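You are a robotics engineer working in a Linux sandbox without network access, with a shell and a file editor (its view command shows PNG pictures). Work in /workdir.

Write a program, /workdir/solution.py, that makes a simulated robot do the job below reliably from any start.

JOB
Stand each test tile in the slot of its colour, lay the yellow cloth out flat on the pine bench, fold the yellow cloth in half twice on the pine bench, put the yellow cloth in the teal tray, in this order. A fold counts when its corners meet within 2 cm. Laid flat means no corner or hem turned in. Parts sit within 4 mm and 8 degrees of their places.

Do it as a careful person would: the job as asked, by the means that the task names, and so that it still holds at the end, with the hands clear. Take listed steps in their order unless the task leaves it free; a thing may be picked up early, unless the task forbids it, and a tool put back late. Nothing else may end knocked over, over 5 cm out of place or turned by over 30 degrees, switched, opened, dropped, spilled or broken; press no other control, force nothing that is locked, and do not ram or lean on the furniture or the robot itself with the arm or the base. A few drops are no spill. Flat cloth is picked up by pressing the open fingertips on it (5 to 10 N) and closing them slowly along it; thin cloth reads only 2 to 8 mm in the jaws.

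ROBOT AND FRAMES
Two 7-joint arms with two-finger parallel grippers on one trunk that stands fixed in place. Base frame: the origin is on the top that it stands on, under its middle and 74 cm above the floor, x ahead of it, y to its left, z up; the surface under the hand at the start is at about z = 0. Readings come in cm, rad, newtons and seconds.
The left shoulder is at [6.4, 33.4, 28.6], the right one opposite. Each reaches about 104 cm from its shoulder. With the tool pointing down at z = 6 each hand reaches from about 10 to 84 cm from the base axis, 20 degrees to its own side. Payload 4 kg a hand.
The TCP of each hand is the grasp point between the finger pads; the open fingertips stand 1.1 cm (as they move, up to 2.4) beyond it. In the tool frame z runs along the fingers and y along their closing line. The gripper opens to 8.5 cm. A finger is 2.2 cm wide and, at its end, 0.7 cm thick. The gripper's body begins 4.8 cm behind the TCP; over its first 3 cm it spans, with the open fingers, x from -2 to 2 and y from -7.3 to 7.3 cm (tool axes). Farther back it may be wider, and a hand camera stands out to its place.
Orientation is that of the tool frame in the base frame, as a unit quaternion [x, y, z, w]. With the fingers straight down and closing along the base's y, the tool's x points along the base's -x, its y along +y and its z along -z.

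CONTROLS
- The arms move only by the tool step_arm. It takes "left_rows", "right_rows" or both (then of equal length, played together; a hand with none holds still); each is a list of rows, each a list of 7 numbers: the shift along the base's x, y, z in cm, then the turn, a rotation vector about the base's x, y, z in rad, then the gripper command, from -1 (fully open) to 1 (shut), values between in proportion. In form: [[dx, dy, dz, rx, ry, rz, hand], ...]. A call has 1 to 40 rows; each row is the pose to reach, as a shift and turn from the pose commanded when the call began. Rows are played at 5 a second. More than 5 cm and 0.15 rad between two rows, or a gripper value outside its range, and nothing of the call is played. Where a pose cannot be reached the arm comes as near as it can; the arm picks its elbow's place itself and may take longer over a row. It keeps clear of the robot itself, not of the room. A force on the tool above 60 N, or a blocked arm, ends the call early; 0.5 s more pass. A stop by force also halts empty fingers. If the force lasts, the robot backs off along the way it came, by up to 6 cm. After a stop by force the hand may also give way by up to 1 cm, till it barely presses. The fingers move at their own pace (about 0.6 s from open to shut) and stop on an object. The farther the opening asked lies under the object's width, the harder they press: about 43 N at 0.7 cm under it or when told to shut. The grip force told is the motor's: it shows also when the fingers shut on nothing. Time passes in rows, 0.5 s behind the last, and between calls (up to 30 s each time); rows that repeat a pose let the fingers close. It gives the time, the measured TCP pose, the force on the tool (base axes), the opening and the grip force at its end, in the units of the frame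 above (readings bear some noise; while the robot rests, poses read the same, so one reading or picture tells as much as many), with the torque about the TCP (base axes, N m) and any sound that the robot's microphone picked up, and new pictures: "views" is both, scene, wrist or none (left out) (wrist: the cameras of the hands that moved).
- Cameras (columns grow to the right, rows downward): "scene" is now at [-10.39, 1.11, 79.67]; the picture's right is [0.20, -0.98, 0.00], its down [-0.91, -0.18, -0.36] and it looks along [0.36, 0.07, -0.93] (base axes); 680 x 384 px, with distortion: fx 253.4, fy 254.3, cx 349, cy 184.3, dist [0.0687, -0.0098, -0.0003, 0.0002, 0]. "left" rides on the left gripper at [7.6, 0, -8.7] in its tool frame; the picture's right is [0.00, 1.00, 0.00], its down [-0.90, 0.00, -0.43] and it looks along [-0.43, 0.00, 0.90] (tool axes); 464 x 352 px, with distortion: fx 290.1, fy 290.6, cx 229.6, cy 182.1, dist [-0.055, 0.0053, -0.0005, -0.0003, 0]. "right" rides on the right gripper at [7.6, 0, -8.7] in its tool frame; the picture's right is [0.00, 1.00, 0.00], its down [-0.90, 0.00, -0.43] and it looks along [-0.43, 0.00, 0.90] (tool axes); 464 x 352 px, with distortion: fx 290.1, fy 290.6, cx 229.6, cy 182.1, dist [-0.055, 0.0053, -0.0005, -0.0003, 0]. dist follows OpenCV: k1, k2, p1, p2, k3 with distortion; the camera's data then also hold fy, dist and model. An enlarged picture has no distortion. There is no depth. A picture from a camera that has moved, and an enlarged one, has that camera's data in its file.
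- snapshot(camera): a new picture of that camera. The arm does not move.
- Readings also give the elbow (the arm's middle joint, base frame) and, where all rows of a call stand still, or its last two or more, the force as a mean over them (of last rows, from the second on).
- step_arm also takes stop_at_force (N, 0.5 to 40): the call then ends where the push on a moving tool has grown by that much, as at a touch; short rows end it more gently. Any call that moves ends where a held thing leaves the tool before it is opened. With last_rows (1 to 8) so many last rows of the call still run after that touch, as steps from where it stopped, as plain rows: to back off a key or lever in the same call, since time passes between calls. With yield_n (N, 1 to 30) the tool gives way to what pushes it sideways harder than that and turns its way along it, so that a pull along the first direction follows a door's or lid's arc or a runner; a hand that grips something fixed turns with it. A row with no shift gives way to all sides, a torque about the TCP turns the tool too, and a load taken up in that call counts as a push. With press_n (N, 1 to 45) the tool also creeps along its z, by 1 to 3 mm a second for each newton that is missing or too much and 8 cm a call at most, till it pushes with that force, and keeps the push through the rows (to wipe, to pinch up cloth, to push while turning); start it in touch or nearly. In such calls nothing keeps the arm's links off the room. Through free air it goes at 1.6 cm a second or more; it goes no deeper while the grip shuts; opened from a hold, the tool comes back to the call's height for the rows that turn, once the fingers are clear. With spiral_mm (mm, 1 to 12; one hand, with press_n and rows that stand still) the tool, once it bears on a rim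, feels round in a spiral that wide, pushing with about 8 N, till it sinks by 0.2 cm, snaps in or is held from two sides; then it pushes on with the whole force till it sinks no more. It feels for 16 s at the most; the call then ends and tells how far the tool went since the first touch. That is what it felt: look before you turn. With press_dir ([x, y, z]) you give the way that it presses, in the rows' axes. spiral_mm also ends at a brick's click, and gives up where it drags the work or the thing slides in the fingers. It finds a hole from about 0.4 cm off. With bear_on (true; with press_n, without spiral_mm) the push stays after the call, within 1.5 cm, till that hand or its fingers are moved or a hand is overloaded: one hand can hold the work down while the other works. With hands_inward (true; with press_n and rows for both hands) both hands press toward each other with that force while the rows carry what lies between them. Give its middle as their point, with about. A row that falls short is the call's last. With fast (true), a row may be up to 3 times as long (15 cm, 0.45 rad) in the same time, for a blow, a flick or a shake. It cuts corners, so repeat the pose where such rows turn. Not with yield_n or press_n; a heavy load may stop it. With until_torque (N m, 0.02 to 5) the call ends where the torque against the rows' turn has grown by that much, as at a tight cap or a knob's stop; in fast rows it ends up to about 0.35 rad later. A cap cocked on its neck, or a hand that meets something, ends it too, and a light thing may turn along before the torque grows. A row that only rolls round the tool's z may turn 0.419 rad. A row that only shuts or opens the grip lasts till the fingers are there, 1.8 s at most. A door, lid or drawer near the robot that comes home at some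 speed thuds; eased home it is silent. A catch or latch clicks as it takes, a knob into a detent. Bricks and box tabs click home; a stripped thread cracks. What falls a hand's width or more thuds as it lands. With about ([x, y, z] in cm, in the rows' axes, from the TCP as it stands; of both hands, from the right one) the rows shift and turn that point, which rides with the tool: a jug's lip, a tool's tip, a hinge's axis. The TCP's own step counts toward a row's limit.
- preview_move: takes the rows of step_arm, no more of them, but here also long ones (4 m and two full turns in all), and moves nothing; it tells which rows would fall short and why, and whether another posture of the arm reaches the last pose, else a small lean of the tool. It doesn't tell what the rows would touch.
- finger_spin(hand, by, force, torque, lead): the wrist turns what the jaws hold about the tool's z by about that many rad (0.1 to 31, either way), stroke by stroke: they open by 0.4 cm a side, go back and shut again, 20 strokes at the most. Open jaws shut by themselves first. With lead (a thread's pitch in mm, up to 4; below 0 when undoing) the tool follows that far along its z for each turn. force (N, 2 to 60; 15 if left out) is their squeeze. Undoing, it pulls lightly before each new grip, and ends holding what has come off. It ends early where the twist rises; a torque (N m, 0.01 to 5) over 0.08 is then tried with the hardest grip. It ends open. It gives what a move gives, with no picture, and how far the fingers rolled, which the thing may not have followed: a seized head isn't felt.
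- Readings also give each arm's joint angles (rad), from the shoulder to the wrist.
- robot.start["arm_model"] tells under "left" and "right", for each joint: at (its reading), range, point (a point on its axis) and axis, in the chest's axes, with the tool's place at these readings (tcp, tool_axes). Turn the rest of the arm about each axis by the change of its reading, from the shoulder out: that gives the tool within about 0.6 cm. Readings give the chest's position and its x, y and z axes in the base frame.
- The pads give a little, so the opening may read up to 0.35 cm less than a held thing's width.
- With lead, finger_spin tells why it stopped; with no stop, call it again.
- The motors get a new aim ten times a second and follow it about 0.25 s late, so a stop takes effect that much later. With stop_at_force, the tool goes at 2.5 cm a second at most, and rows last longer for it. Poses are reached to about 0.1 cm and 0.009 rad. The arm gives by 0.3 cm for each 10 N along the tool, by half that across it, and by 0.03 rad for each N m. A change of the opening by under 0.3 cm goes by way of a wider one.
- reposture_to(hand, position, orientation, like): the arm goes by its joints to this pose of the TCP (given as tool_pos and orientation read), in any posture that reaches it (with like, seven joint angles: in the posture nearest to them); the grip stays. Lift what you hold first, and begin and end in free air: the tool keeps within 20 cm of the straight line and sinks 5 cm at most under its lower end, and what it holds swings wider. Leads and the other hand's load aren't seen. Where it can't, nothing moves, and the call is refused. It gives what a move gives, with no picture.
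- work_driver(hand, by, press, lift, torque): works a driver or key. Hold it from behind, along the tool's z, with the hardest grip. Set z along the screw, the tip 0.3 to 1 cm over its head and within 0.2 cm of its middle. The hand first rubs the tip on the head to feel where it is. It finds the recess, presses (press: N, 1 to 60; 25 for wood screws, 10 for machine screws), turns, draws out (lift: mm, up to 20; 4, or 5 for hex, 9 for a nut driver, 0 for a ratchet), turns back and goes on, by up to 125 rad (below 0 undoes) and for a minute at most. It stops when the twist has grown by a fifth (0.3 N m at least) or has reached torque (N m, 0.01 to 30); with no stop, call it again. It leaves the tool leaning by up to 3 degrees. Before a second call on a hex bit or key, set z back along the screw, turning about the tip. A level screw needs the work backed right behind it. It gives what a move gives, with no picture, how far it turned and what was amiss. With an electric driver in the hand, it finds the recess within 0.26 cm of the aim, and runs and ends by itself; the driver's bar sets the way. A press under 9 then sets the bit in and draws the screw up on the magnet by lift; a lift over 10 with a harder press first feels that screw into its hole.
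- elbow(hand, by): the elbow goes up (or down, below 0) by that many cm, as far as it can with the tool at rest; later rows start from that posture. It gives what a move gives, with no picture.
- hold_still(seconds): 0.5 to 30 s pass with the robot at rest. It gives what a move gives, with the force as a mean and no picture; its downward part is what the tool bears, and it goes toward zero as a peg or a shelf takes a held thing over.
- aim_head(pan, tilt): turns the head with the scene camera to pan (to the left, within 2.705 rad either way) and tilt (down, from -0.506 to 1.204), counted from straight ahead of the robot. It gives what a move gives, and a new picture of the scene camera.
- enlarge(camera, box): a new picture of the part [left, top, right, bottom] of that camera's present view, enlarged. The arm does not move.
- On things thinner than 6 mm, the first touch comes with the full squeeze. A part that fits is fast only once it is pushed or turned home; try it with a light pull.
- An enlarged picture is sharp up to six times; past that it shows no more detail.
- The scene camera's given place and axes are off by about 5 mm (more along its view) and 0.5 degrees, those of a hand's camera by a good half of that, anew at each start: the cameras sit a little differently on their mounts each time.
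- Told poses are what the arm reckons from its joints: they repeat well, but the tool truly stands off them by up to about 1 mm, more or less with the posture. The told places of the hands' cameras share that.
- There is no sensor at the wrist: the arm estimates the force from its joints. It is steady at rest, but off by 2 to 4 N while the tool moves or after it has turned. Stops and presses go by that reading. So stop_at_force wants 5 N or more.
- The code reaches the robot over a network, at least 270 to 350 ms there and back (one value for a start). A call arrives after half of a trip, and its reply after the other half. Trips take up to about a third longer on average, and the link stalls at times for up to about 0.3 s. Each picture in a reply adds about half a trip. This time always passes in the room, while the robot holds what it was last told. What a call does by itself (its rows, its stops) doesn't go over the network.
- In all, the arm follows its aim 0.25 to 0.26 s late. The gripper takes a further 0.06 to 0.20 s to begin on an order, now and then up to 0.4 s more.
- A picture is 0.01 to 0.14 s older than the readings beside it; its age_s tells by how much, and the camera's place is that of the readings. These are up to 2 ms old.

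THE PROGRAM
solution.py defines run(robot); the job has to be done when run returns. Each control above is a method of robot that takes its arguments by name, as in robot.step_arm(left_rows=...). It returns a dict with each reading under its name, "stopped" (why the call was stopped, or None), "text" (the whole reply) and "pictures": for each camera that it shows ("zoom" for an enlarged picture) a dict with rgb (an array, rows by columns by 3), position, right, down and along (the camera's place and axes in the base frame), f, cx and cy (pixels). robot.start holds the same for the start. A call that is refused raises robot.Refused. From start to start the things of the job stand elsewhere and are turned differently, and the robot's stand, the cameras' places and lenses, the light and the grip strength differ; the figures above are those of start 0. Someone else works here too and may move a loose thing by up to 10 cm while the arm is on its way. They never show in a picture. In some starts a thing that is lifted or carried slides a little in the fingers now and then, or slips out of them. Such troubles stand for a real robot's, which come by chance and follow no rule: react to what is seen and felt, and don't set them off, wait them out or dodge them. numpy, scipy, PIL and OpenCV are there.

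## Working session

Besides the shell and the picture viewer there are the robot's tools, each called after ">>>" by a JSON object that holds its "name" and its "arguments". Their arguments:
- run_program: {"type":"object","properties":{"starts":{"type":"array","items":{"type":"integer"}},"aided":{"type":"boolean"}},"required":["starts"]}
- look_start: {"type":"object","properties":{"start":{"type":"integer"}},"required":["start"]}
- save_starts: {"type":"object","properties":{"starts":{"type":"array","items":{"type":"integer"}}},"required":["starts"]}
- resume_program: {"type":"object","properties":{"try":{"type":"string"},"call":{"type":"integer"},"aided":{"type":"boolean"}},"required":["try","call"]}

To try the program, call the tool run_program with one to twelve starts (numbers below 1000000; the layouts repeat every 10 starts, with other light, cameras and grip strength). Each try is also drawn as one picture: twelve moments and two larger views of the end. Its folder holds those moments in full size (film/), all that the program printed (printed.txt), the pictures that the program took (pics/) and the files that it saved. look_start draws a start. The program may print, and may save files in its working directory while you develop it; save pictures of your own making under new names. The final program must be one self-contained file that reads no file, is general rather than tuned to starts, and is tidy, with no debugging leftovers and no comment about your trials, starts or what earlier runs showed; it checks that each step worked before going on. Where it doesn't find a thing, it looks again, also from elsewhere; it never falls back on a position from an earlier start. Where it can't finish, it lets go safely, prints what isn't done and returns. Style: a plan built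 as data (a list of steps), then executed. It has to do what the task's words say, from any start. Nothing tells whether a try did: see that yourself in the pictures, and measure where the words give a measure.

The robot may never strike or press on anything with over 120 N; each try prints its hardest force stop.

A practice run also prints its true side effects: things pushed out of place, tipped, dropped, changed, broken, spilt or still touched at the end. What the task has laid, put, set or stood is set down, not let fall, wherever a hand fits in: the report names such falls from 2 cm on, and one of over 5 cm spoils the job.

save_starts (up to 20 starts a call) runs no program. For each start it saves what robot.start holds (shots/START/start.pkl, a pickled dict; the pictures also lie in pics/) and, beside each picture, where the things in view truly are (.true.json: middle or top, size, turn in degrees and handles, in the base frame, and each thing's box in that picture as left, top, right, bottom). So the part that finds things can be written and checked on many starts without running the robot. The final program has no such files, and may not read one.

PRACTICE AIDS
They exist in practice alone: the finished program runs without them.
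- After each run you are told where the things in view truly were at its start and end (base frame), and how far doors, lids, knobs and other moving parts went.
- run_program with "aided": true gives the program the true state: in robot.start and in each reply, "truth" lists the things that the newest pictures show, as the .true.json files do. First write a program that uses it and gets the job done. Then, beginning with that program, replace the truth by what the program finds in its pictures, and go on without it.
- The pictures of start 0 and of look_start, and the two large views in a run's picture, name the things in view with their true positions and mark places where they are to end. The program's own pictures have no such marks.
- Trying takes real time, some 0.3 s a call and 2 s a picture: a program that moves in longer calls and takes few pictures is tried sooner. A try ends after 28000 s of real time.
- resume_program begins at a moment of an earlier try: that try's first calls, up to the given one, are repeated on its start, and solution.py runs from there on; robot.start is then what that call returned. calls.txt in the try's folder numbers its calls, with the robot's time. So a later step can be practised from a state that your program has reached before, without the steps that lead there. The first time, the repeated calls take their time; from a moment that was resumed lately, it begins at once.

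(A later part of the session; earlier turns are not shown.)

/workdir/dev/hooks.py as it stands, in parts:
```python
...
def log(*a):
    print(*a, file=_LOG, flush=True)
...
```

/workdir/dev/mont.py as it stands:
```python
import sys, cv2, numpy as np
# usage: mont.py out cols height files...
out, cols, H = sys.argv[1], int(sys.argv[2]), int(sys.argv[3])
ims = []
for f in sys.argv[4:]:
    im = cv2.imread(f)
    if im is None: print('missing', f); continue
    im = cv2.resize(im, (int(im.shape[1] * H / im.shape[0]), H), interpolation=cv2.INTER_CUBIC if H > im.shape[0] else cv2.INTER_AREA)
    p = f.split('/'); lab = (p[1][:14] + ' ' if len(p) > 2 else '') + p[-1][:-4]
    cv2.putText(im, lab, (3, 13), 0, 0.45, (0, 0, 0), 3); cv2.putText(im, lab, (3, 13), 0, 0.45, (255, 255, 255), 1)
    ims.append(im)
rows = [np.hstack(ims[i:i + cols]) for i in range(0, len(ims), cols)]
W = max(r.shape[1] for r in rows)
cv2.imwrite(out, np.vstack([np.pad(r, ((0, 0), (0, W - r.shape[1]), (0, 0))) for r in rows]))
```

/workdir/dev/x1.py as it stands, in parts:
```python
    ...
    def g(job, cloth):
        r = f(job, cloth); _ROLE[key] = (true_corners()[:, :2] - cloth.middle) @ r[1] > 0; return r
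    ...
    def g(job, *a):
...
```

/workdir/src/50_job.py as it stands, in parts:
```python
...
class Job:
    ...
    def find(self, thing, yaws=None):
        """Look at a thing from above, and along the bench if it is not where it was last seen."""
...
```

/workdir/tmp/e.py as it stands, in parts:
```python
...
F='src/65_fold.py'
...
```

View /workdir/tmp/m.png

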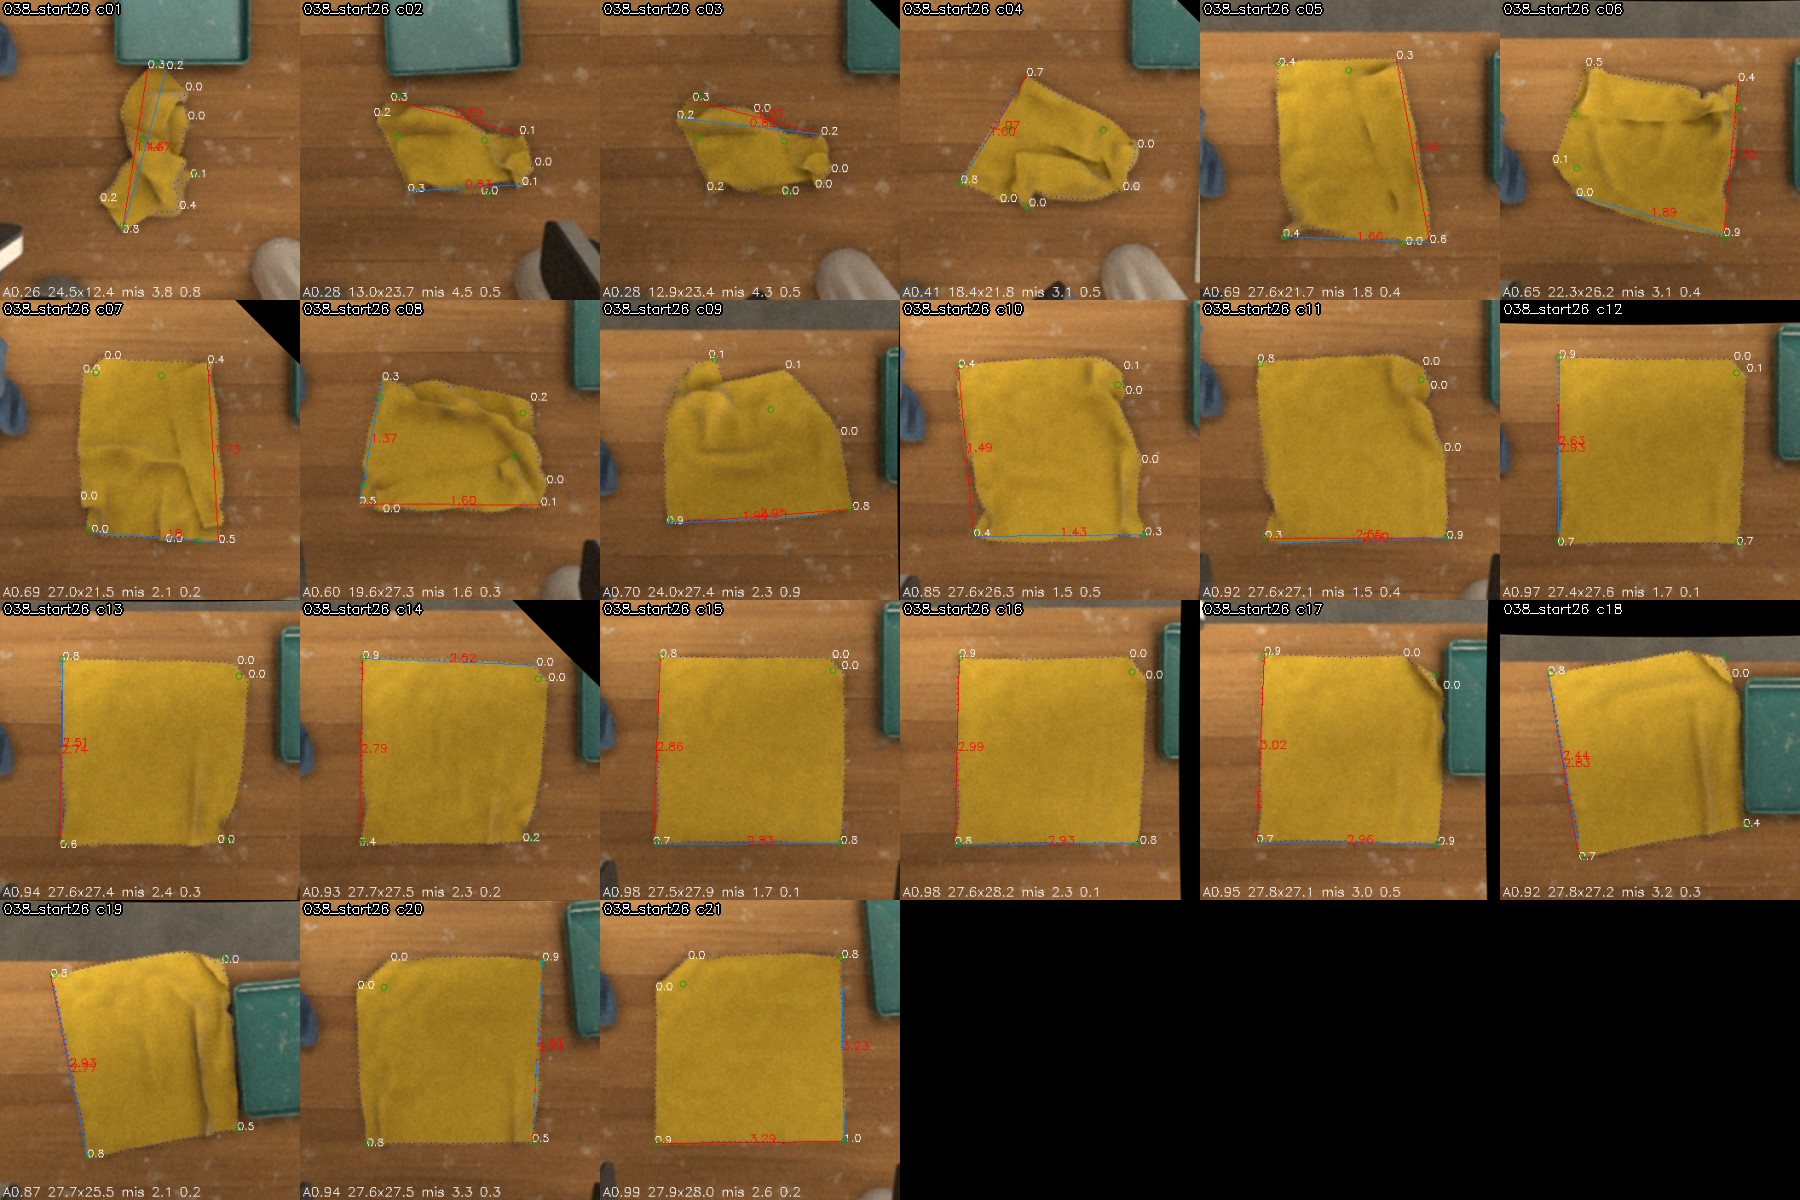

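View /workdir/tmp/m2.png

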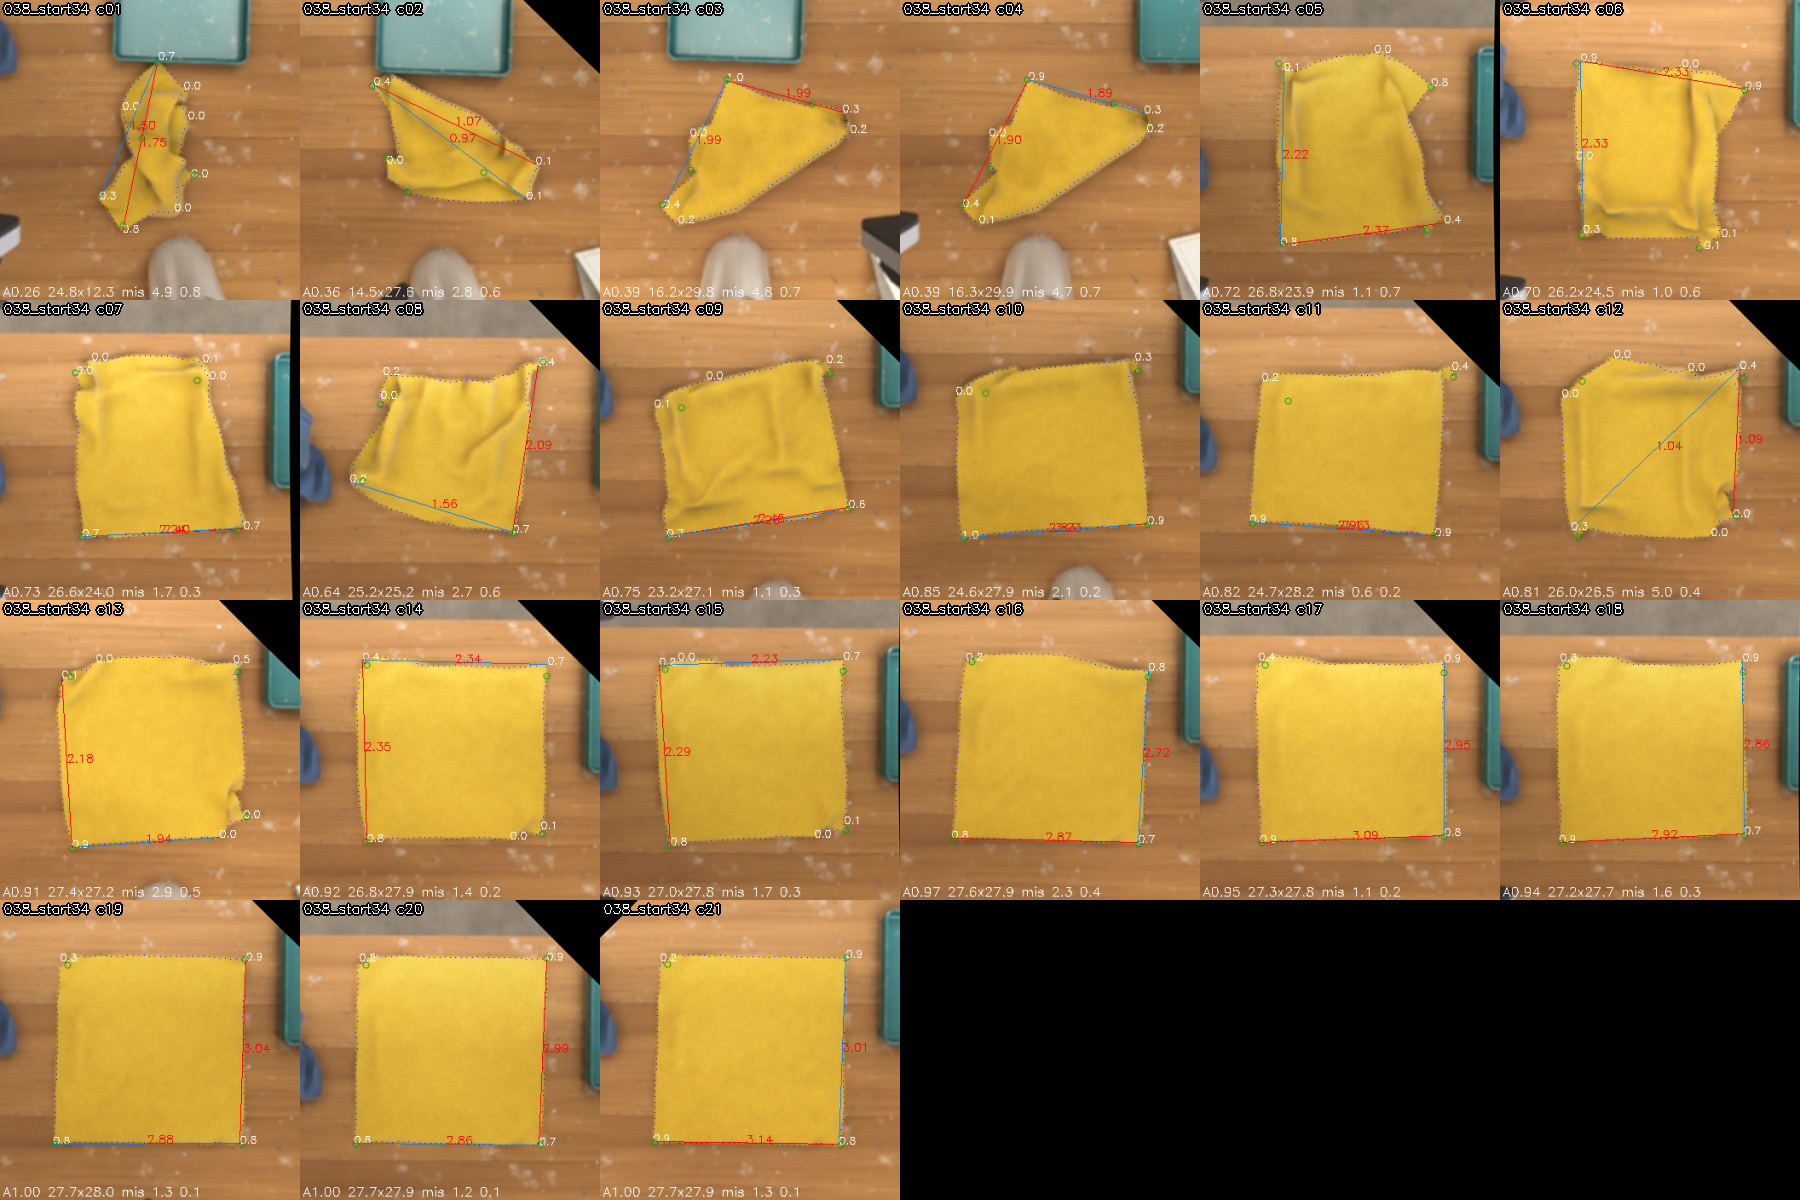

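```bash
cd /workdir; cat > dev/u1.py <<'E'
import re,sys,numpy as np
for f in sys.argv[1:]:
    print('##',f)
    L=open(f+'/log.txt').read().split('\n'); k=None; first=False; prev=None
    for l in L:
        if l.startswith('== cloth'):
            m=re.search(r'cloth (\d+) t (\S+).*misfit (\[.*?\]) open (\S+)',l)
            if first: print('    -> c%s open %s mis %s corners'%(m.group(1),m.group(4),m.group(3)), C)
            k=m.group(1); first=False; last=l
        m=re.search(r'(\[\[.*\]\])',l)
        if l.startswith('#') and m:
            C=eval(m.group(1))
            if 'look' in l: CL=C
            if 'untuck/scoop' in l and not first:
                first=True; h=re.findall(r'([lr])\[(.*?)\] g(\S+) F(\S+)',l)[0]
                print('  U after c%s'%k, h[0], h[1], 'corners', CL)
            elif first and ('untuck' in l):
                h=re.findall(r'([lr])\[(.*?)\] g(\S+) F(\S+)',l)[0]; p=np.array(eval(h[1])); c=np.array(C); i=np.linalg.norm(c[:,:2]-p[:2],axis=1).argmin()
                print('      ',l.split()[2].split('/')[-1],p[:3],'g',h[2],'c%d'%i,c[i], l[l.find('STOP'):][:60] if 'STOP' in l else '')
E
python3 dev/u1.py runs/038_start{26,34,33,35} | cut -c1-220
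```

```text
## runs/038_start26
  U after c12 r 26.43, -26.61, 0.24, 2.9, 0.2, -0.05 corners [[51.4, -1.0, 0.4], [49.1, -26.9, 0.1], [24.1, -27.2, 0.1], [24.5, -1.0, 0.6]]
       scoop [ 26.73 -25.11   0.58] g 0.16 c2 [ 25.2 -25.7   0.1] 
       untuck [ 27.3  -23.15   0.58] g 0.16 c2 [ 26.  -24.2   0.7] 
       untuck [ 26.44 -25.7   -0.17] g 5.64 c2 [ 24.9 -24.    1.7] 
    -> c13 open 0.94 mis [2.4  0.35] corners [[51.4, -1.0, 0.4], [48.9, -26.8, 0.1], [24.8, -25.3, 1.7], [24.5, -1.0, 0.6]]
  U after c13 r 28.71, -24.49, 0.28, 2.55, 0.13, -0.09 corners [[51.4, -1.0, 0.4], [48.9, -26.8, 0.1], [24.8, -25.3, 1.7], [24.5, -1.0, 0.6]]
       scoop [ 29.49 -23.24   0.42] g 0.16 c2 [ 26.  -24.4   1.7] 
       untuck [ 30.63 -21.49   0.53] g 0.16 c2 [ 27.8 -21.1   3.3] 
       untuck [ 29.11 -23.63  -0.22] g 5.64 c2 [ 25.2 -25.9   0.5] 
    -> c14 open 0.93 mis [2.28 0.21] corners [[51.4, -1.1, 0.4], [48.4, -26.7, 0.1], [24.9, -25.9, 0.6], [24.5, -0.9, 0.5]]
  U after c15 r 46.25, -25.34, 0.05, 0.77, 0.0, -0.01 corners [[48.1, -0.4, 0.4], [46.1, -25.7, 0.1], [20.7, -26.8, 0.2], [20.8, 0.2, 0.2]]
       scoop [ 45.22 -24.46   0.38] g 0.12 c1 [ 45.2 -24.7   0.1] 
       untuck [ 44.66 -23.89   1.11] g 0.00 c1 [ 46.3 -25.7   0.1] STOP stopped in row 12 (right hand): the held thing left the
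       untuck [ 43.82 -22.86   0.48] g 0.00 c1 [ 46.3 -25.7   0.1] 
       untuck [ 45.71 -24.98  -0.35] g 5.59 c1 [ 49.  -28.6   0.1] 
    -> c16 open 0.97 mis [2.34 0.09] corners [[51.1, -3.3, 0.4], [49.0, -28.6, 0.1], [23.7, -29.4, 0.3], [23.8, -3.0, 0.2]]
  U after c16 r 49.35, -28.54, 0.13, 0.7, -0.0, 0.0 corners [[51.1, -3.3, 0.4], [49.0, -28.6, 0.1], [23.7, -29.4, 0.3], [23.8, -3.0, 0.2]]
       scoop [ 48.42 -27.44   0.26] g 0.20 c1 [ 47.7 -27.1   0. ] 
       untuck [ 47.02 -25.81   0.44] g 0.20 c1 [ 47.6 -27.    0.1] 
       untuck [ 48.9  -28.1   -0.32] g 5.56 c1 [ 51.2 -31.3   0. ] 
    -> c17 open 0.94 mis [3.01 0.45] corners [[53.9, -6.2, 0.5], [51.0, -31.2, 0.1], [26.1, -31.5, 0.2], [26.7, -5.3, 0.2]]
  U after c18 r 37.45, -31.7, 0.13, 3.17, 0.01, 0.0 corners [[56.8, -4.4, 0.3], [59.1, -30.0, -0.1], [34.3, -33.0, 1.5], [29.8, -8.9, 0.2]]
       scoop [ 37.52 -30.23   0.4 ] g 0.40 c2 [ 34.3 -30.8   1.9] 
       untuck [ 37.4  -28.14   0.52] g 0.40 c2 [ 34.1 -28.8   1.9] 
       untuck [ 37.52 -30.83  -0.3 ] g 5.76 c2 [ 34.  -30.4   1.2] 
    -> c19 open 0.87 mis [2.08 0.24] corners [[56.5, -3.5, 0.3], [58.7, -28.7, 0.0], [33.8, -30.7, 1.1], [29.8, -8.7, 0.2]]
## runs/038_start34
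  U after c14 r 50.72, -36.79, 0.12, 1.59, -0.0, 0.01 corners [[25.9, -15.6, 0.3], [27.0, -41.5, 0.1], [50.2, -42.1, 0.1], [51.8, -15.8, 1.6]]
       scoop [ 49.1  -36.78   0.25] g 0.00 c2 [ 50.  -42.    0.1] 
    -> c15 open 0.92 mis [1.72 0.27] corners [[26.5, -16.6, 0.2], [28.7, -42.4, 0.1], [52.1, -42.0, 0.1], [52.3, -15.9, 1.6]]
  U after c17 r 53.56, -37.77, 0.15, 1.64, 0.0, 0.01 corners [[28.1, -15.2, 0.1], [29.0, -42.0, 0.1], [53.1, -42.0, 0.1], [54.2, -15.7, 1.0]]
       scoop [ 52.05 -37.8    0.29] g 0.00 c2 [ 52.7 -41.9   0.1] 
    -> c18 open 0.94 mis [1.57 0.29] corners [[28.1, -15.2, 0.1], [29.2, -42.1, 0.1], [53.2, -41.8, 0.1], [54.1, -16.0, 1.0]]
## runs/038_start33
  U after c12 l 47.4, -4.99, 0.14, 2.17, 0.0, -0.0 corners [[22.3, -26.8, 0.2], [26.8, -2.4, 0.1], [45.8, -3.9, 0.1], [48.8, -27.3, 2.2]]
       scoop [46.12 -5.8   0.28] g 0.16 c2 [43.8 -4.9  0. ] 
       untuck [44.45 -7.02  0.39] g 0.16 c2 [44.5 -4.3  0.2] 
       untuck [46.89 -5.47 -0.26] g 5.57 c2 [49.3 -1.5  0. ] 
    -> c13 open 0.91 mis [2.76 0.21] corners [[22.3, -26.8, 0.2], [27.5, -2.5, 0.1], [48.3, -1.1, 1.3], [48.9, -26.9, 2.2]]
  U after c13 l 48.15, -4.7, 0.09, 1.82, 0.0, -0.0 corners [[22.3, -26.8, 0.2], [27.5, -2.5, 0.1], [48.3, -1.1, 1.3], [48.9, -26.9, 2.2]]
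       scoop [46.75 -5.1   0.38] g 0.16 c2 [46.1 -2.6  2.3] 
       untuck [44.73 -5.55  0.31] g 0.16 c2 [44.1 -3.2  2.3] 
       untuck [47.34 -5.09 -0.23] g 5.57 c2 [43.9 -3.6  2.3] 
    -> c14 open 0.87 mis [2.91 0.4 ] corners [[22.3, -26.8, 0.2], [27.5, -2.5, 0.1], [44.0, -3.1, 2.7], [48.9, -26.6, 2.2]]
  U after c15 l 54.49, -4.65, 0.1, 1.55, 0.0, -0.0 corners [[27.9, -23.0, 0.2], [35.0, 0.4, 0.1], [55.7, 0.8, 0.8], [54.6, -25.4, 1.7]]
       scoop [52.97 -4.66  0.33] g 0.06 c2 [55.1 -1.   1.4] 
    -> c16 open 0.87 mis [2.6 0.2] corners [[27.9, -23.0, 0.2], [35.0, 0.4, 0.1], [54.7, 0.4, 2.1], [54.7, -24.9, 1.7]]
  U after c18 l 29.51, 0.03, 0.1, 0.82, 0.0, 0.0 corners [[27.5, -24.8, 0.4], [30.1, -0.3, 0.1], [54.5, 2.9, 0.4], [54.3, -24.2, 1.8]]
       scoop [30.52 -1.05  0.43] g 0.26 c1 [31.  -0.3  0. ] 
       untuck [32.08 -2.28  0.32] g 0.26 c1 [32.3 -1.4  0. ] 
       untuck [29.88 -0.52  0.16] g 5.47 c1 [28.8  1.4  0.1] 
    -> c19 open 0.96 mis [0.73 0.21] corners [[27.5, -24.8, 0.4], [28.8, 1.4, 0.1], [54.5, 2.8, 0.4], [54.3, -24.1, 1.8]]
## runs/038_start35
  U after c7 r 45.78, -27.47, 0.13, 3.17, 0.0, 0.0 corners [[23.5, -29.4, 0.2], [47.2, -28.7, 0.2], [50.2, -3.1, 0.1], [23.1, -4.1, 0.1]]
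       scoop [ 45.65 -25.97   0.26] g 0.00 c1 [ 46.5 -27.9   0.2] 
    -> c8 open 0.86 mis [1.61 0.46] corners [[24.9, -30.2, 0.7], [46.6, -26.1, 0.2], [50.3, -3.1, 0.1], [23.2, -4.1, 0.1]]
```

```bash
cd /workdir
cat dev/f4.py; grep -h "RES" runs/038_start*/log.txt | cut -c1-230
```

```text
# stages of every fold: python3 dev/f4.py fold1|fold2 runs...
import re,sys,numpy as np
np.set_printoptions(suppress=True)
def parse(l):
    m=re.search(r'(\[\[.*\]\])',l); hs=re.findall(r'([lr])\[(.*?)\] g(\S+) F(\S+)',l)
    return (np.array(eval(m.group(1))),np.array([eval(h[1]) for h in hs]),hs,l.split()[2].split('/')[-1],'STOP' in l) if m and l.startswith('#') and len(hs)==2 else None
def folds(f, which):
    L=open(f+'/log.txt').read().split('\n'); res=[i for i,l in enumerate(L) if l.startswith('RES') and 'FAILED' not in l]
    for a,b in zip(res,res[1:]):
        if L[b].startswith('RES '+which):
            P=[p for p in map(parse,L[a:b]) if p]; pins=[i for i,p in enumerate(P) if p[3]=='pinch']
            if len(pins)<3 or P[-2][3]=='unpinch': continue
            P=P[pins[-3]:]; out=[]
            for c,H,hs,w,stop in P:
                if w!='look': side=H[0,:2]-H[1,:2]; span=np.linalg.norm(side); side/=span; ax=np.array([side[1],-side[0]]); O=H[1,:2]
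                out.append((w,np.c_[(c[:,:2]-O)@ax,(c[:,:2]-O)@side,c[:,2]],[float(h[2]) for h in hs],H[1,2],[h[3] for h in hs],stop,span))
            c=out[0][1]; o=np.argsort(-c[:,0])
            yield f[5:],L[b],out,o
if __name__=='__main__':
    for name,line,out,o in folds_all if 0 else [x for f in sys.argv[2:] for x in folds(f,sys.argv[1])]:
        c=out[0][1]
        if sys.argv[1]=='fold1': o=np.r_[sorted(o[:2],key=lambda k:c[k,1]),sorted(o[2:],key=lambda k:c[k,1])]
        else:
            L=open('runs/'+name+'/log.txt').read().split('\n'); k=L.index(line); c1=np.array(eval(re.search(r'(\[\[.*\]\])',[l for l in L[:k] if l.startswith('#') and '[[' in l][-1]).group(1)))
            ro=np.array(eval(line.split('TO ')[1])); rel=np.c_[c1[:,:2]-c1[:,:2].mean(0),c1[:,2]]; o=np.array([np.linalg.norm(rel-r,axis=1).argmin() for r in ro])
        print('##',name,line[4:32],'span %.1f'%out[0][6])
        for w,c,g,z,F,stop,_ in out[:-1]: print('  ',w[:4],'%.2f/%.2f'%tuple(g),'z%.1f'%z,'F'+'/'.join(F),str(c[o].round(1).tolist()).replace(' ',''),'STOP'*stop)
RES flat FAILED Trouble('time cap')
RES flat 17 578.0 open 0.84 sides [20.5, 18.2, 25.4, 26.5] diag 36.2 25.4 z [0.1, 0.3, 0.1, 2.0]
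RES flat 9 242.2 open 0.98 sides [26.3, 27.3, 27.6, 27.0] diag 38.9 37.6 z [0.1, 0.4, 0.1, 0.3]
RES fold1 283.5 top-bottom R,L [[-0.2, 0.4], [0.0, 0.9]] open 0.52 sides [27.1, 0.9, 27.5, 0.5] d
RES fold2 FAILED Askew('the fingers do not get hold of the cloth')
RES fold2 458.8 spread 26.8 BO BI TI TO [[10.3, -7.4, 0.1], [9.9, -7.5, 0.1], [-9.0, 6.6, 0.1], [-11.3, 8.5, 0.1]]
RES flat 20 514.8 open 0.98 sides [26.7, 27.2, 27.2, 26.7] diag 38.4 37.8 z [0.1, 0.3, 0.1, 0.1]
RES fold1 556.6 top-bottom R,L [[-0.2, 0.4], [0.1, 0.5]] open 0.52 sides [27.2, 0.5, 27.2, 0.9] d
RES fold2 FAILED Trouble('time cap')
RES fold2 583.6 spread 27.6 BO BI TI TO [[9.5, -8.3, 0.9], [10.9, -8.9, 0.1], [-10.2, 8.5, 0.1], [-10.4, 8.7, 0.1]]
RES flat FAILED Trouble('time cap')
RES flat 21 574.0 open 0.99 sides [24.0, 24.2, 27.2, 27.2] diag 38.7 33.5 z [0.3, 0.1, 0.6, 0.1]
RES flat 7 181.5 open 0.98 sides [26.1, 27.3, 27.7, 26.8] diag 38.5 37.8 z [0.2, 0.1, 0.1, 0.6]
RES fold1 221.1 top-bottom R,L [[-1.4, 2.0], [0.1, 0.8]] open 0.51 sides [26.7, 2.4, 27.9, 0.9] d
RES fold2 FAILED Askew('the cloth does not lie square')
RES fold2 258.9 spread 3.6 BO BI TI TO [[1.7, -1.2, 0.2], [-1.0, 0.7, 0.1], [-1.1, 1.0, 0.1], [0.4, -0.6, 0.4]]
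RES flat FAILED Trouble('time cap')
RES flat 22 564.1 open 0.64 sides [25.8, 16.0, 15.8, 14.8] diag 23.6 27.1 z [0.1, 0.1, 0.1, 0.5]
RES flat 10 280.4 open 1.00 sides [27.6, 27.1, 27.3, 27.8] diag 39.1 38.5 z [0.3, 0.7, 0.1, 0.1]
RES fold1 320.3 top-bottom R,L [[-0.1, 0.3], [-0.4, -0.1]] open 0.52 sides [27.7, 0.4, 27.3, 0.3] d
RES fold2 363.4 spread 1.8 BO BI TI TO [[0.6, -0.3, 0.1], [-0.4, 0.1, 0.2], [-0.6, 0.8, 0.3], [0.4, -0.6, 0.1]]
RES stow 417.3 spread 1.1 BO BI TI TO [[0.5, -0.1, 0.5], [-0.3, 0.1, 0.6], [-0.4, 0.5, 0.7], [0.1, -0.4, 0.5]] corners off tray middle [-7.8 -6.7]
RES flat 12 315.3 open 0.99 sides [27.5, 26.7, 27.0, 26.6] diag 38.5 37.7 z [0.3, 0.1, 0.4, 1.0]
RES fold1 363.5 top-bottom R,L [[0.2, 0.7], [-0.5, -0.0]] open 0.51 sides [0.7, 26.6, 1.3, 27.3] d
RES fold2 462.9 spread 1.6 BO BI TI TO [[0.8, -0.2, 0.1], [-0.1, -0.1, 0.1], [-0.6, 0.5, 0.1], [-0.1, -0.2, 1.3]]
RES stow 513.0 spread 1.5 BO BI TI TO [[0.4, -0.1, 0.5], [0.0, -0.3, 0.6], [-0.3, 0.3, 0.5], [-0.2, 0.0, 1.9]] corners off tray middle [-7.  -6.7]
RES flat 15 431.3 open 1.00 sides [27.7, 27.1, 27.1, 27.6] diag 38.7 38.8 z [0.1, 0.1, 0.1, 0.5]
RES fold1 472.9 top-bottom R,L [[-0.1, 0.2], [-0.1, -0.2]] open 0.53 sides [27.6, 0.2, 27.3, 0.6] d
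RES fold2 FAILED Trouble('time cap')
RES fold2 576.1 spread 27.2 BO BI TI TO [[9.1, -7.6, 0.2], [11.6, -8.1, 0.3], [-10.5, 7.8, 0.2], [-10.3, 7.9, 0.5]]
RES flat 9 229.9 open 0.99 sides [27.1, 27.5, 26.7, 26.8] diag 37.8 38.6 z [0.1, 0.1, 0.2, 0.2]
RES fold1 265.9 top-bottom R,L [[-0.2, 0.2], [0.0, 0.0]] open 0.52 sides [27.3, 0.5, 27.1, 0.1] d
RES fold2 308.1 spread 1.7 BO BI TI TO [[1.0, -0.2, 0.1], [-0.5, 0.7, 0.1], [-0.5, -0.3, 0.3], [0.0, -0.2, 0.4]]
RES stow 358.7 spread 0.8 BO BI TI TO [[0.3, 0.0, 0.5], [0.0, 0.4, 0.5], [-0.3, -0.3, 0.7], [-0.1, -0.1, 0.8]] corners off tray middle [-7.2 -6.9]
RES flat 5 143.6 open 0.98 sides [27.2, 27.4, 27.0, 27.0] diag 38.2 38.6 z [0.1, 0.1, 0.1, 0.1]
RES fold1 184.8 top-bottom R,L [[-0.2, -0.4], [-0.1, 0.2]] open 0.52 sides [0.5, 27.6, 0.2, 27.0] d
RES fold2 221.7 spread 1.2 BO BI TI TO [[0.5, -0.3, 0.1], [-0.1, 0.3, 0.2], [-0.5, 0.3, 0.3], [0.0, -0.4, 0.3]]
RES stow 272.2 spread 0.6 BO BI TI TO [[0.2, -0.1, 0.5], [0.2, 0.1, 0.5], [-0.2, 0.0, 0.6], [-0.3, -0.1, 0.7]] corners off tray middle [-7.2 -6.9]
RES flat 19 513.7 open 0.96 sides [26.2, 25.7, 26.9, 26.8] diag 38.6 36.1 z [0.4, 0.1, 0.4, 1.8]
RES fold1 554.3 top-bottom R,L [[-0.1, -0.3], [0.4, -0.6]] open 0.52 sides [27.3, 0.7, 27.5, 0.4] d
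RES fold2 FAILED Trouble('time cap')
RES fold2 583.1 spread 27.6 BO BI TI TO [[7.3, -8.7, 0.4], [11.1, -9.2, 0.1], [-9.8, 8.9, 0.1], [-8.8, 8.9, 0.2]]
RES flat FAILED Trouble('time cap')
RES flat 21 560.6 open 1.00 sides [27.1, 27.4, 26.7, 26.4] diag 39.1 36.9 z [0.1, 0.1, 0.1, 1.1]
RES flat 11 255.8 open 0.95 sides [26.7, 26.7, 27.1, 27.0] diag 38.3 37.7 z [0.6, 0.3, 0.1, 0.1]
RES fold1 298.6 top-bottom R,L [[-0.9, -0.3], [-0.1, -0.3]] open 0.51 sides [1.0, 26.9, 0.4, 26.9] d
RES fold2 375.4 spread 4.2 BO BI TI TO [[-0.2, -0.4, 0.1], [-0.7, 1.1, 0.2], [-1.1, -1.8, 0.1], [2.0, 1.0, 0.3]]
RES stow FAILED Askew('the fingers do not get hold of the folded cloth')
RES stow 469.7 spread 3.5 BO BI TI TO [[-0.1, -0.4, 0.1], [-0.5, 1.1, 0.2], [-1.0, -1.6, 0.2], [1.5, 0.9, 0.3]] corners off tray middle [-32.7  -5.9]
RES flat FAILED Trouble('time cap')
RES flat 24 565.5 open 0.39 sides [20.1, 22.0, 17.3, 13.6] diag 28.1 9.6 z [0.7, 0.1, 0.4, 2.2]
```

```bash
cd /workdir; python3 dev/f4.py fold1 runs/038_start27 runs/038_start35 | cut -c1-200;  python3 dev/f4.py fold2 runs/038_start35 runs/038_start28 runs/038_start32 runs/038_start31| cut -c1-200; grep -h VARIANT runs/038_start*/log.txt | tr '\n' ' '; for s in 25 29 30 35; do echo $s; grep -n "take/pinch\|unpinch" runs/038_start$s/log.txt | awk '{print $3}' >/dev/null; awk '/RES fold1/{f=1} /RES fold2/{f=0} f' runs/038_start$s/log.txt | grep "take/pinch" | grep -o "g[0-9.]* F[-0-9]*" | tr '\n' ' '; echo; done
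```

```text
## 038_start27 fold1 221.1 top-bottom R,L [ span 22.8
   pinc 4.43/4.51 z0.4 F-2/2 [[13.4,-2.7,0.1],[13.2,25.0,0.6],[-13.9,-1.4,0.1],[-13.6,24.7,0.3]] 
   pinc 0.24/0.24 z0.1 F11/10 [[11.3,-3.2,0.1],[11.5,24.6,0.5],[-11.7,-1.6,0.1],[-11.4,25.0,0.2]] 
   pinc 0.19/0.19 z2.0 F-4/1 [[10.3,-3.4,0.1],[11.9,24.3,0.5],[-11.4,-1.4,0.1],[-11.4,25.1,0.2]] 
   carr 0.19/0.19 z15.1 F-6/3 [[-2.1,-3.8,5.8],[1.5,23.3,3.2],[-1.6,-1.5,3.8],[-3.2,24.9,3.8]] 
   carr 0.19/0.19 z0.8 F-3/5 [[-9.2,-4.3,0.2],[-11.9,23.4,0.1],[-11.6,-2.0,0.1],[-11.9,24.5,0.2]] 
   rele 1.59/1.59 z5.8 F-6/1 [[-13.4,-4.4,0.4],[-16.4,23.4,0.1],[-14.8,-2.4,0.1],[-16.3,24.2,0.2]] 
## 038_start35 fold1 298.6 top-bottom R,L [ span 23.1
   pinc 4.43/4.53 z0.3 F3/0 [[13.3,-1.4,0.3],[13.4,25.3,0.1],[-13.4,-2.1,0.6],[-13.7,24.9,0.1]] 
   pinc 0.31/0.19 z0.1 F12/12 [[10.9,-1.9,0.3],[11.5,25.4,0.1],[-11.5,-2.5,0.6],[-11.8,24.7,0.1]] 
   pinc 0.19/0.19 z1.8 F1/-2 [[11.1,-1.7,0.3],[11.6,25.3,0.1],[-11.6,-2.0,0.7],[-11.7,24.7,0.1]] 
   carr 0.19/0.19 z15.1 F3/-3 [[0.3,-1.5,4.1],[0.3,25.2,3.0],[-2.8,-2.3,3.8],[-1.4,24.6,3.7]] 
   carr 0.19/0.19 z0.8 F3/-0 [[-11.0,-1.9,0.1],[-12.0,25.0,0.1],[-11.9,-2.3,0.3],[-12.0,24.8,0.2]] 
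   rele 1.61/1.61 z5.8 F2/0 [[-15.5,-1.8,0.1],[-16.5,25.0,0.1],[-16.4,-2.2,0.4],[-16.6,24.7,0.2]] 
## 038_start35 fold2 375.4 spread 4.2 BO BI span 10.3
   pinc 4.99/5.05 z0.3 F3/0 [[11.4,-2.7,0.3],[14.8,0.6,0.1],[-12.6,-2.8,0.1],[-12.0,-2.6,0.2]] 
   pinc 0.65/0.87 z0.2 F14/14 [[9.6,-2.7,0.2],[12.6,0.2,0.1],[-9.9,-3.5,0.1],[-9.4,-3.2,0.2]] 
   pinc 0.15/0.28 z1.8 F2/-1 [[9.3,-2.7,0.2],[12.0,0.1,0.1],[-10.8,-3.6,0.2],[-9.0,-3.3,0.2]] 
   carr 0.15/0.28 z14.8 F1/0 [[1.0,-2.5,2.7],[-1.3,-0.8,2.4],[-1.4,-4.3,3.0],[-5.4,-0.9,7.6]] 
   carr 0.15/0.31 z1.0 F3/0 [[-10.8,-3.1,0.1],[-11.4,-1.5,0.1],[-11.9,-4.3,0.1],[-9.6,0.1,0.4]] 
   rele 1.55/1.61 z6.0 F1/-2 [[-15.3,-3.0,0.1],[-15.8,-1.5,0.2],[-16.2,-4.4,0.1],[-13.1,-1.6,0.3]] 
## 038_start28 fold2 363.4 spread 1.8 BO BI span 10.0
   pinc 4.42/4.42 z0.4 F2/0 [[13.4,-2.6,0.2],[13.7,-2.5,0.1],[-14.0,-1.6,0.1],[-13.9,-2.0,0.1]] 
   pinc 0.38/0.48 z0.2 F12/11 [[11.7,-2.2,0.4],[12.2,-2.1,0.1],[-11.9,-2.1,0.1],[-11.8,-2.6,0.1]] 
   pinc 0.19/0.48 z2.0 F0/-0 [[11.4,-2.4,0.3],[11.9,-2.3,0.1],[-11.7,-2.2,0.1],[-11.5,-2.6,0.1]] 
   carr 0.19/0.48 z15.1 F2/-2 [[0.6,-2.0,3.0],[-0.1,-1.7,2.4],[-0.4,-0.8,2.3],[-0.2,-2.4,3.7]] 
   carr 0.19/0.51 z0.9 F1/1 [[-11.6,-2.2,0.1],[-12.5,-1.9,0.1],[-12.9,-1.1,0.3],[-11.8,-2.7,0.1]] 
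   rele 1.60/1.60 z6.0 F1/-3 [[-15.9,-2.4,0.1],[-16.8,-2.0,0.2],[-17.1,-1.3,0.3],[-16.0,-2.7,0.1]] 
## 038_start32 fold2 221.7 spread 1.2 BO BI span 10.1
   pinc 4.32/4.44 z0.3 F2/-1 [[13.9,-2.2,0.2],[13.5,-2.0,0.1],[-13.5,-2.3,0.1],[-13.7,-2.3,0.2]] 
   pinc 0.44/0.39 z0.2 F12/11 [[11.7,-2.3,0.2],[11.5,-2.2,0.1],[-11.5,-2.6,0.1],[-11.8,-2.7,0.2]] 
   pinc 0.37/0.39 z1.9 F3/-2 [[11.6,-2.4,0.2],[11.4,-2.2,0.1],[-11.5,-2.4,0.1],[-11.8,-2.3,0.2]] 
   carr 0.37/0.39 z15.2 F2/-0 [[0.1,-2.7,3.3],[-0.3,-2.1,3.0],[-1.3,-2.1,2.7],[-1.4,-3.0,3.7]] 
   carr 0.37/0.39 z0.9 F2/2 [[-11.5,-2.7,0.1],[-12.1,-2.1,0.2],[-12.5,-2.1,0.3],[-12.0,-2.8,0.3]] 
   rele 1.56/1.61 z5.9 F-0/-2 [[-15.9,-2.7,0.1],[-16.5,-2.1,0.2],[-16.9,-2.1,0.3],[-16.4,-2.8,0.3]] 
## 038_start31 fold2 308.1 spread 1.7 BO BI span 9.9
   pinc 4.32/4.48 z0.4 F2/1 [[13.3,-2.6,0.5],[13.5,-2.4,0.1],[-13.8,-2.1,0.1],[-13.8,-2.1,0.2]] 
   pinc 0.52/0.56 z0.2 F12/11 [[11.3,-2.7,0.3],[11.9,-2.3,0.1],[-11.8,-2.8,0.1],[-11.7,-2.6,0.2]] 
   pinc 0.24/0.28 z2.1 F1/2 [[11.2,-2.4,0.4],[11.6,-2.1,0.1],[-11.7,-2.7,0.1],[-11.4,-2.6,0.3]] 
   carr 0.24/0.28 z15.2 F1/-1 [[1.1,-2.6,3.8],[0.7,-2.1,3.2],[-1.2,-3.1,3.6],[-1.2,-3.0,4.1]] 
   carr 0.24/0.28 z1.0 F1/1 [[-10.6,-2.9,0.1],[-12.1,-2.1,0.1],[-12.0,-3.2,0.3],[-11.6,-3.0,0.4]] 
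   rele 1.64/1.60 z6.0 F0/-0 [[-15.2,-2.8,0.1],[-16.7,-1.9,0.1],[-16.7,-2.9,0.3],[-16.2,-2.8,0.4]] 
VARIANT 5.0 VARIANT 5.0 VARIANT 4.4 VARIANT 5.0 VARIANT 4.4 VARIANT 5.0 VARIANT 5.0 VARIANT 4.4 VARIANT 4.4 VARIANT 5.0 VARIANT 5.0 VARIANT 5.0 25
g5.04 F-2 g5.04 F0 g0.24 F9 g0.20 F11 g0.20 F-2 g0.20 F0 g5.04 F-0 g5.04 F3 g1.53 F-1 g1.44 F2 g0.20 F-1 g0.20 F-0 g5.00 F-1 g5.00 F1 g0.20 F8 g0.24 F9 g0.20 F-2 g0.24 F-0 g5.00 F0 g5.04 F2 g0.20 F9 g0.43 F11 g0.20 F-2 g0.20 F-2 g4.96 F-1 g5.04 F1 g0.60 F8 g0.43 F9 g0.24 F-1 g0.24 F1 g5.04 F-1 g5.04 F1 g0.20 F8 g0.24 F11 g0.20 F-2 g0.24 F-1 g5.00 F-2 g5.04 F0 g0.20 F9 g0.20 F9 g0.20 F-2 g0.20 F-2 
29
g5.00 F-1 g5.00 F-2 g0.36 F9 g0.20 F7 g0.28 F-1 g0.20 F-3 g5.04 F-0 g5.04 F-4 g0.32 F9 g0.48 F9 g0.32 F-1 g0.20 F-3 g5.00 F-2 g5.04 F-2 g0.36 F8 g0.48 F7 g0.36 F-2 g0.48 F-4 
30
g4.99 F4 g4.99 F0 g0.60 F14 g0.57 F14 g0.23 F1 g0.21 F-1 g4.99 F3 g4.99 F-2 g0.44 F14 g0.23 F12 g0.23 F2 g0.21 F-1 g5.04 F4 g5.04 F1 g0.29 F15 g0.52 F12 g0.29 F2 g0.21 F0 
35
g4.96 F2 g5.05 F0 g0.59 F12 g0.56 F11 g0.19 F2 g0.19 F-0 g4.99 F3 g5.05 F0 g0.65 F14 g0.87 F14 g0.15 F2 g0.28 F-1 
```

```bash
cd /workdir; ls runs/038_start35/c*.png | tr '\n' ' '; python3 dev/mont.py tmp/m.png 6 300 runs/038_start35/c1[1-8].png runs/038_start27/c0[7-9].png runs/038_start27/c11.png
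```

```text
runs/038_start35/c01.png runs/038_start35/c02.png runs/038_start35/c03.png runs/038_start35/c04.png runs/038_start35/c05.png runs/038_start35/c06.png runs/038_start35/c07.png runs/038_start35/c08.png runs/038_start35/c09.png runs/038_start35/c10.png runs/038_start35/c11.png runs/038_start35/c12.png runs/038_start35/c13.png runs/038_start35/c14.png runs/038_start35/c15.png runs/038_start35/c16.png runs/038_start35/c17.png runs/038_start35/c18.png runs/038_start35/c19.png runs/038_start35/c20.png runs/038_start35/c21.png runs/038_start35/c22.png runs/038_start35/c23.png runs/038_start35/c24.png 
```

View /workdir/tmp/m.png

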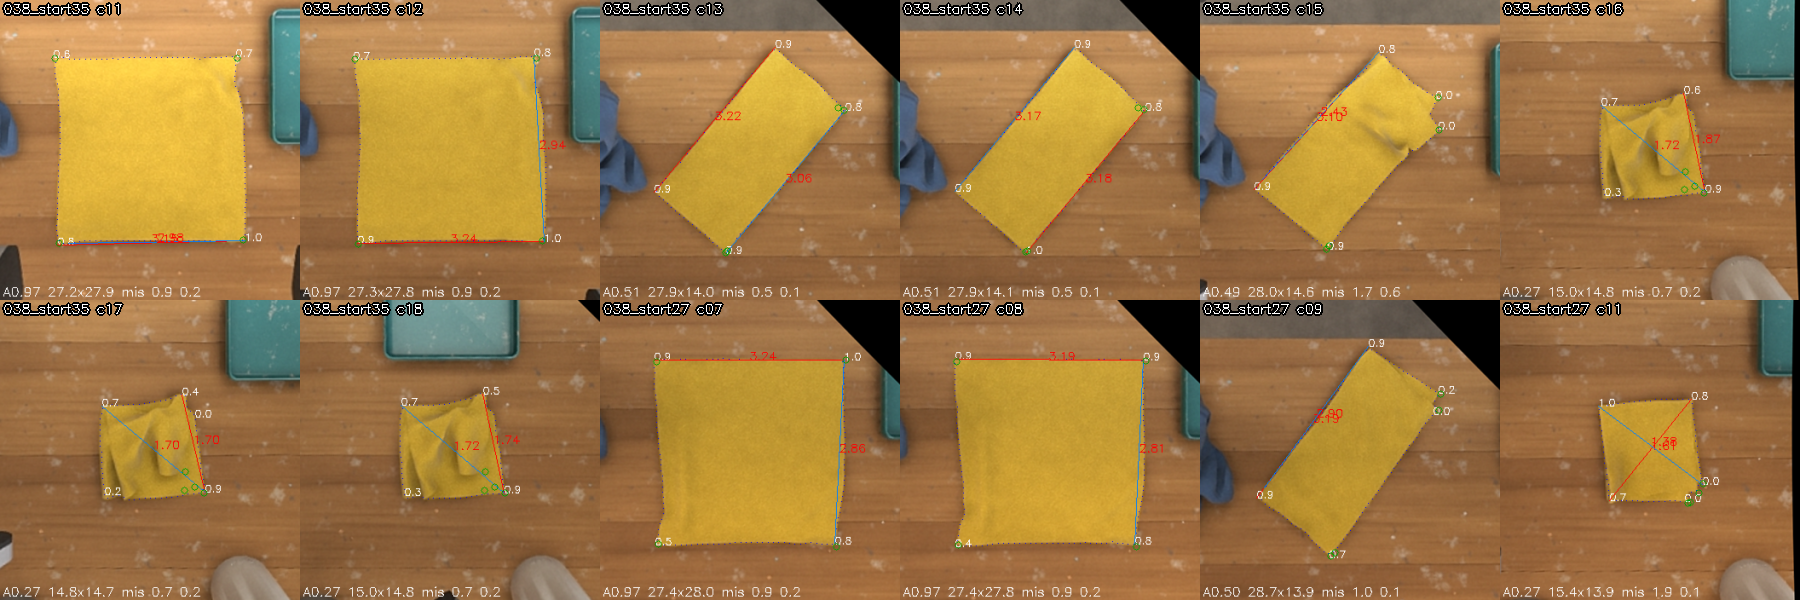

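```bash
cd /workdir; cat dev/looks.py dev/t13.py; ls tmp/*.pkl; du -sh runs tmp | tr '\n' ' '
```

```text
# yields (name, patch, true corners, line) for each cloth look of a run
import glob, json, re, sys
exec(''.join(open(f).read() for f in sorted(glob.glob('/workdir/src/[123]*.py'))))
def loadpic(path):
    p = json.load(open(path[:-4] + '.json')); p['rgb'] = cv2.imread(path)[..., ::-1].copy(); p['position'] = np.array(p['position']); p['gap'] = 8.5; return p
def looks(d, want=lambda true: True):
    L = open(d + '/log.txt').read().split('\n'); err = np.zeros(6)
    pics = [(f, np.array(json.load(open(f[:-4] + '.json'))['position'])) for f in sorted(glob.glob(d + '/pics/*right.png'))]
    pics = [p for p in pics if p[1][2] > 45]; last = None
    for i, l in enumerate(L):
        if '> camera_error [' in l: err = np.array(eval(l.split('camera_error')[1].split('(')[0]))
        if l.startswith('== cloth'):
            prev = next(x for x in L[i::-1] if x.startswith('#')); m = re.search(r'(\[\[.*\]\])', prev)
            if not m: continue
            true = np.array(eval(m.group(1)))
            if not want(true) or (last is not None and np.abs(last - true).max() < 0.3): continue
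            last = true; n = int(prev.split()[0][1:]); r = eval(re.search(r' r(\[.*?\])', prev).group(1))
            cam = np.array(r[:3]) + rotation(np.r_[r, 0]).apply([7.6, 0, -11.1]); mid = np.array(re.search(r't \S+ \[(.*?)\]', l).group(1).split(), float)
            size = np.array(re.search(r'\] \[(.*?)\]', l).group(1).split(), float)
            for f, at in pics[::-1]:
                if length(at - cam) < 1.5:
                    P = Patch(corrected(loadpic(f), err), 'yellow', mid, 0.2)
                    if P.area > 50 and length(P.rectangle()[0] - mid) < 0.3 and length(P.rectangle()[2] - size) < 0.4:
                        yield d[5:] + ' ' + l.split()[2], P, true, f; break
exec(open('dev/looks.py').read())
import pickle
out=[]
def want(t):
    s=[np.linalg.norm(t[i,:2]-t[(i+1)%4,:2]) for i in range(4)]
    return min(s)>17 and min(s)<26
for d in sorted(glob.glob('runs/036_*')+glob.glob('runs/032_*')+glob.glob('runs/030_*')):
    try:
        for name,P,true,f in looks(d,want):
            if P.area/SIDE**2>0.83:
                out.append((name,f,P.origin+P.HALF,true,{k:P.picture[k] for k in ('position','right','down','along')}))
    except Exception as e: print(d,repr(e))
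pickle.dump(out,open('tmp/near.pkl','wb')); print(len(out))
tmp/looks.pkl
tmp/looks_old.pkl
tmp/near.pkl
2.3G	runs 30M	tmp 
```

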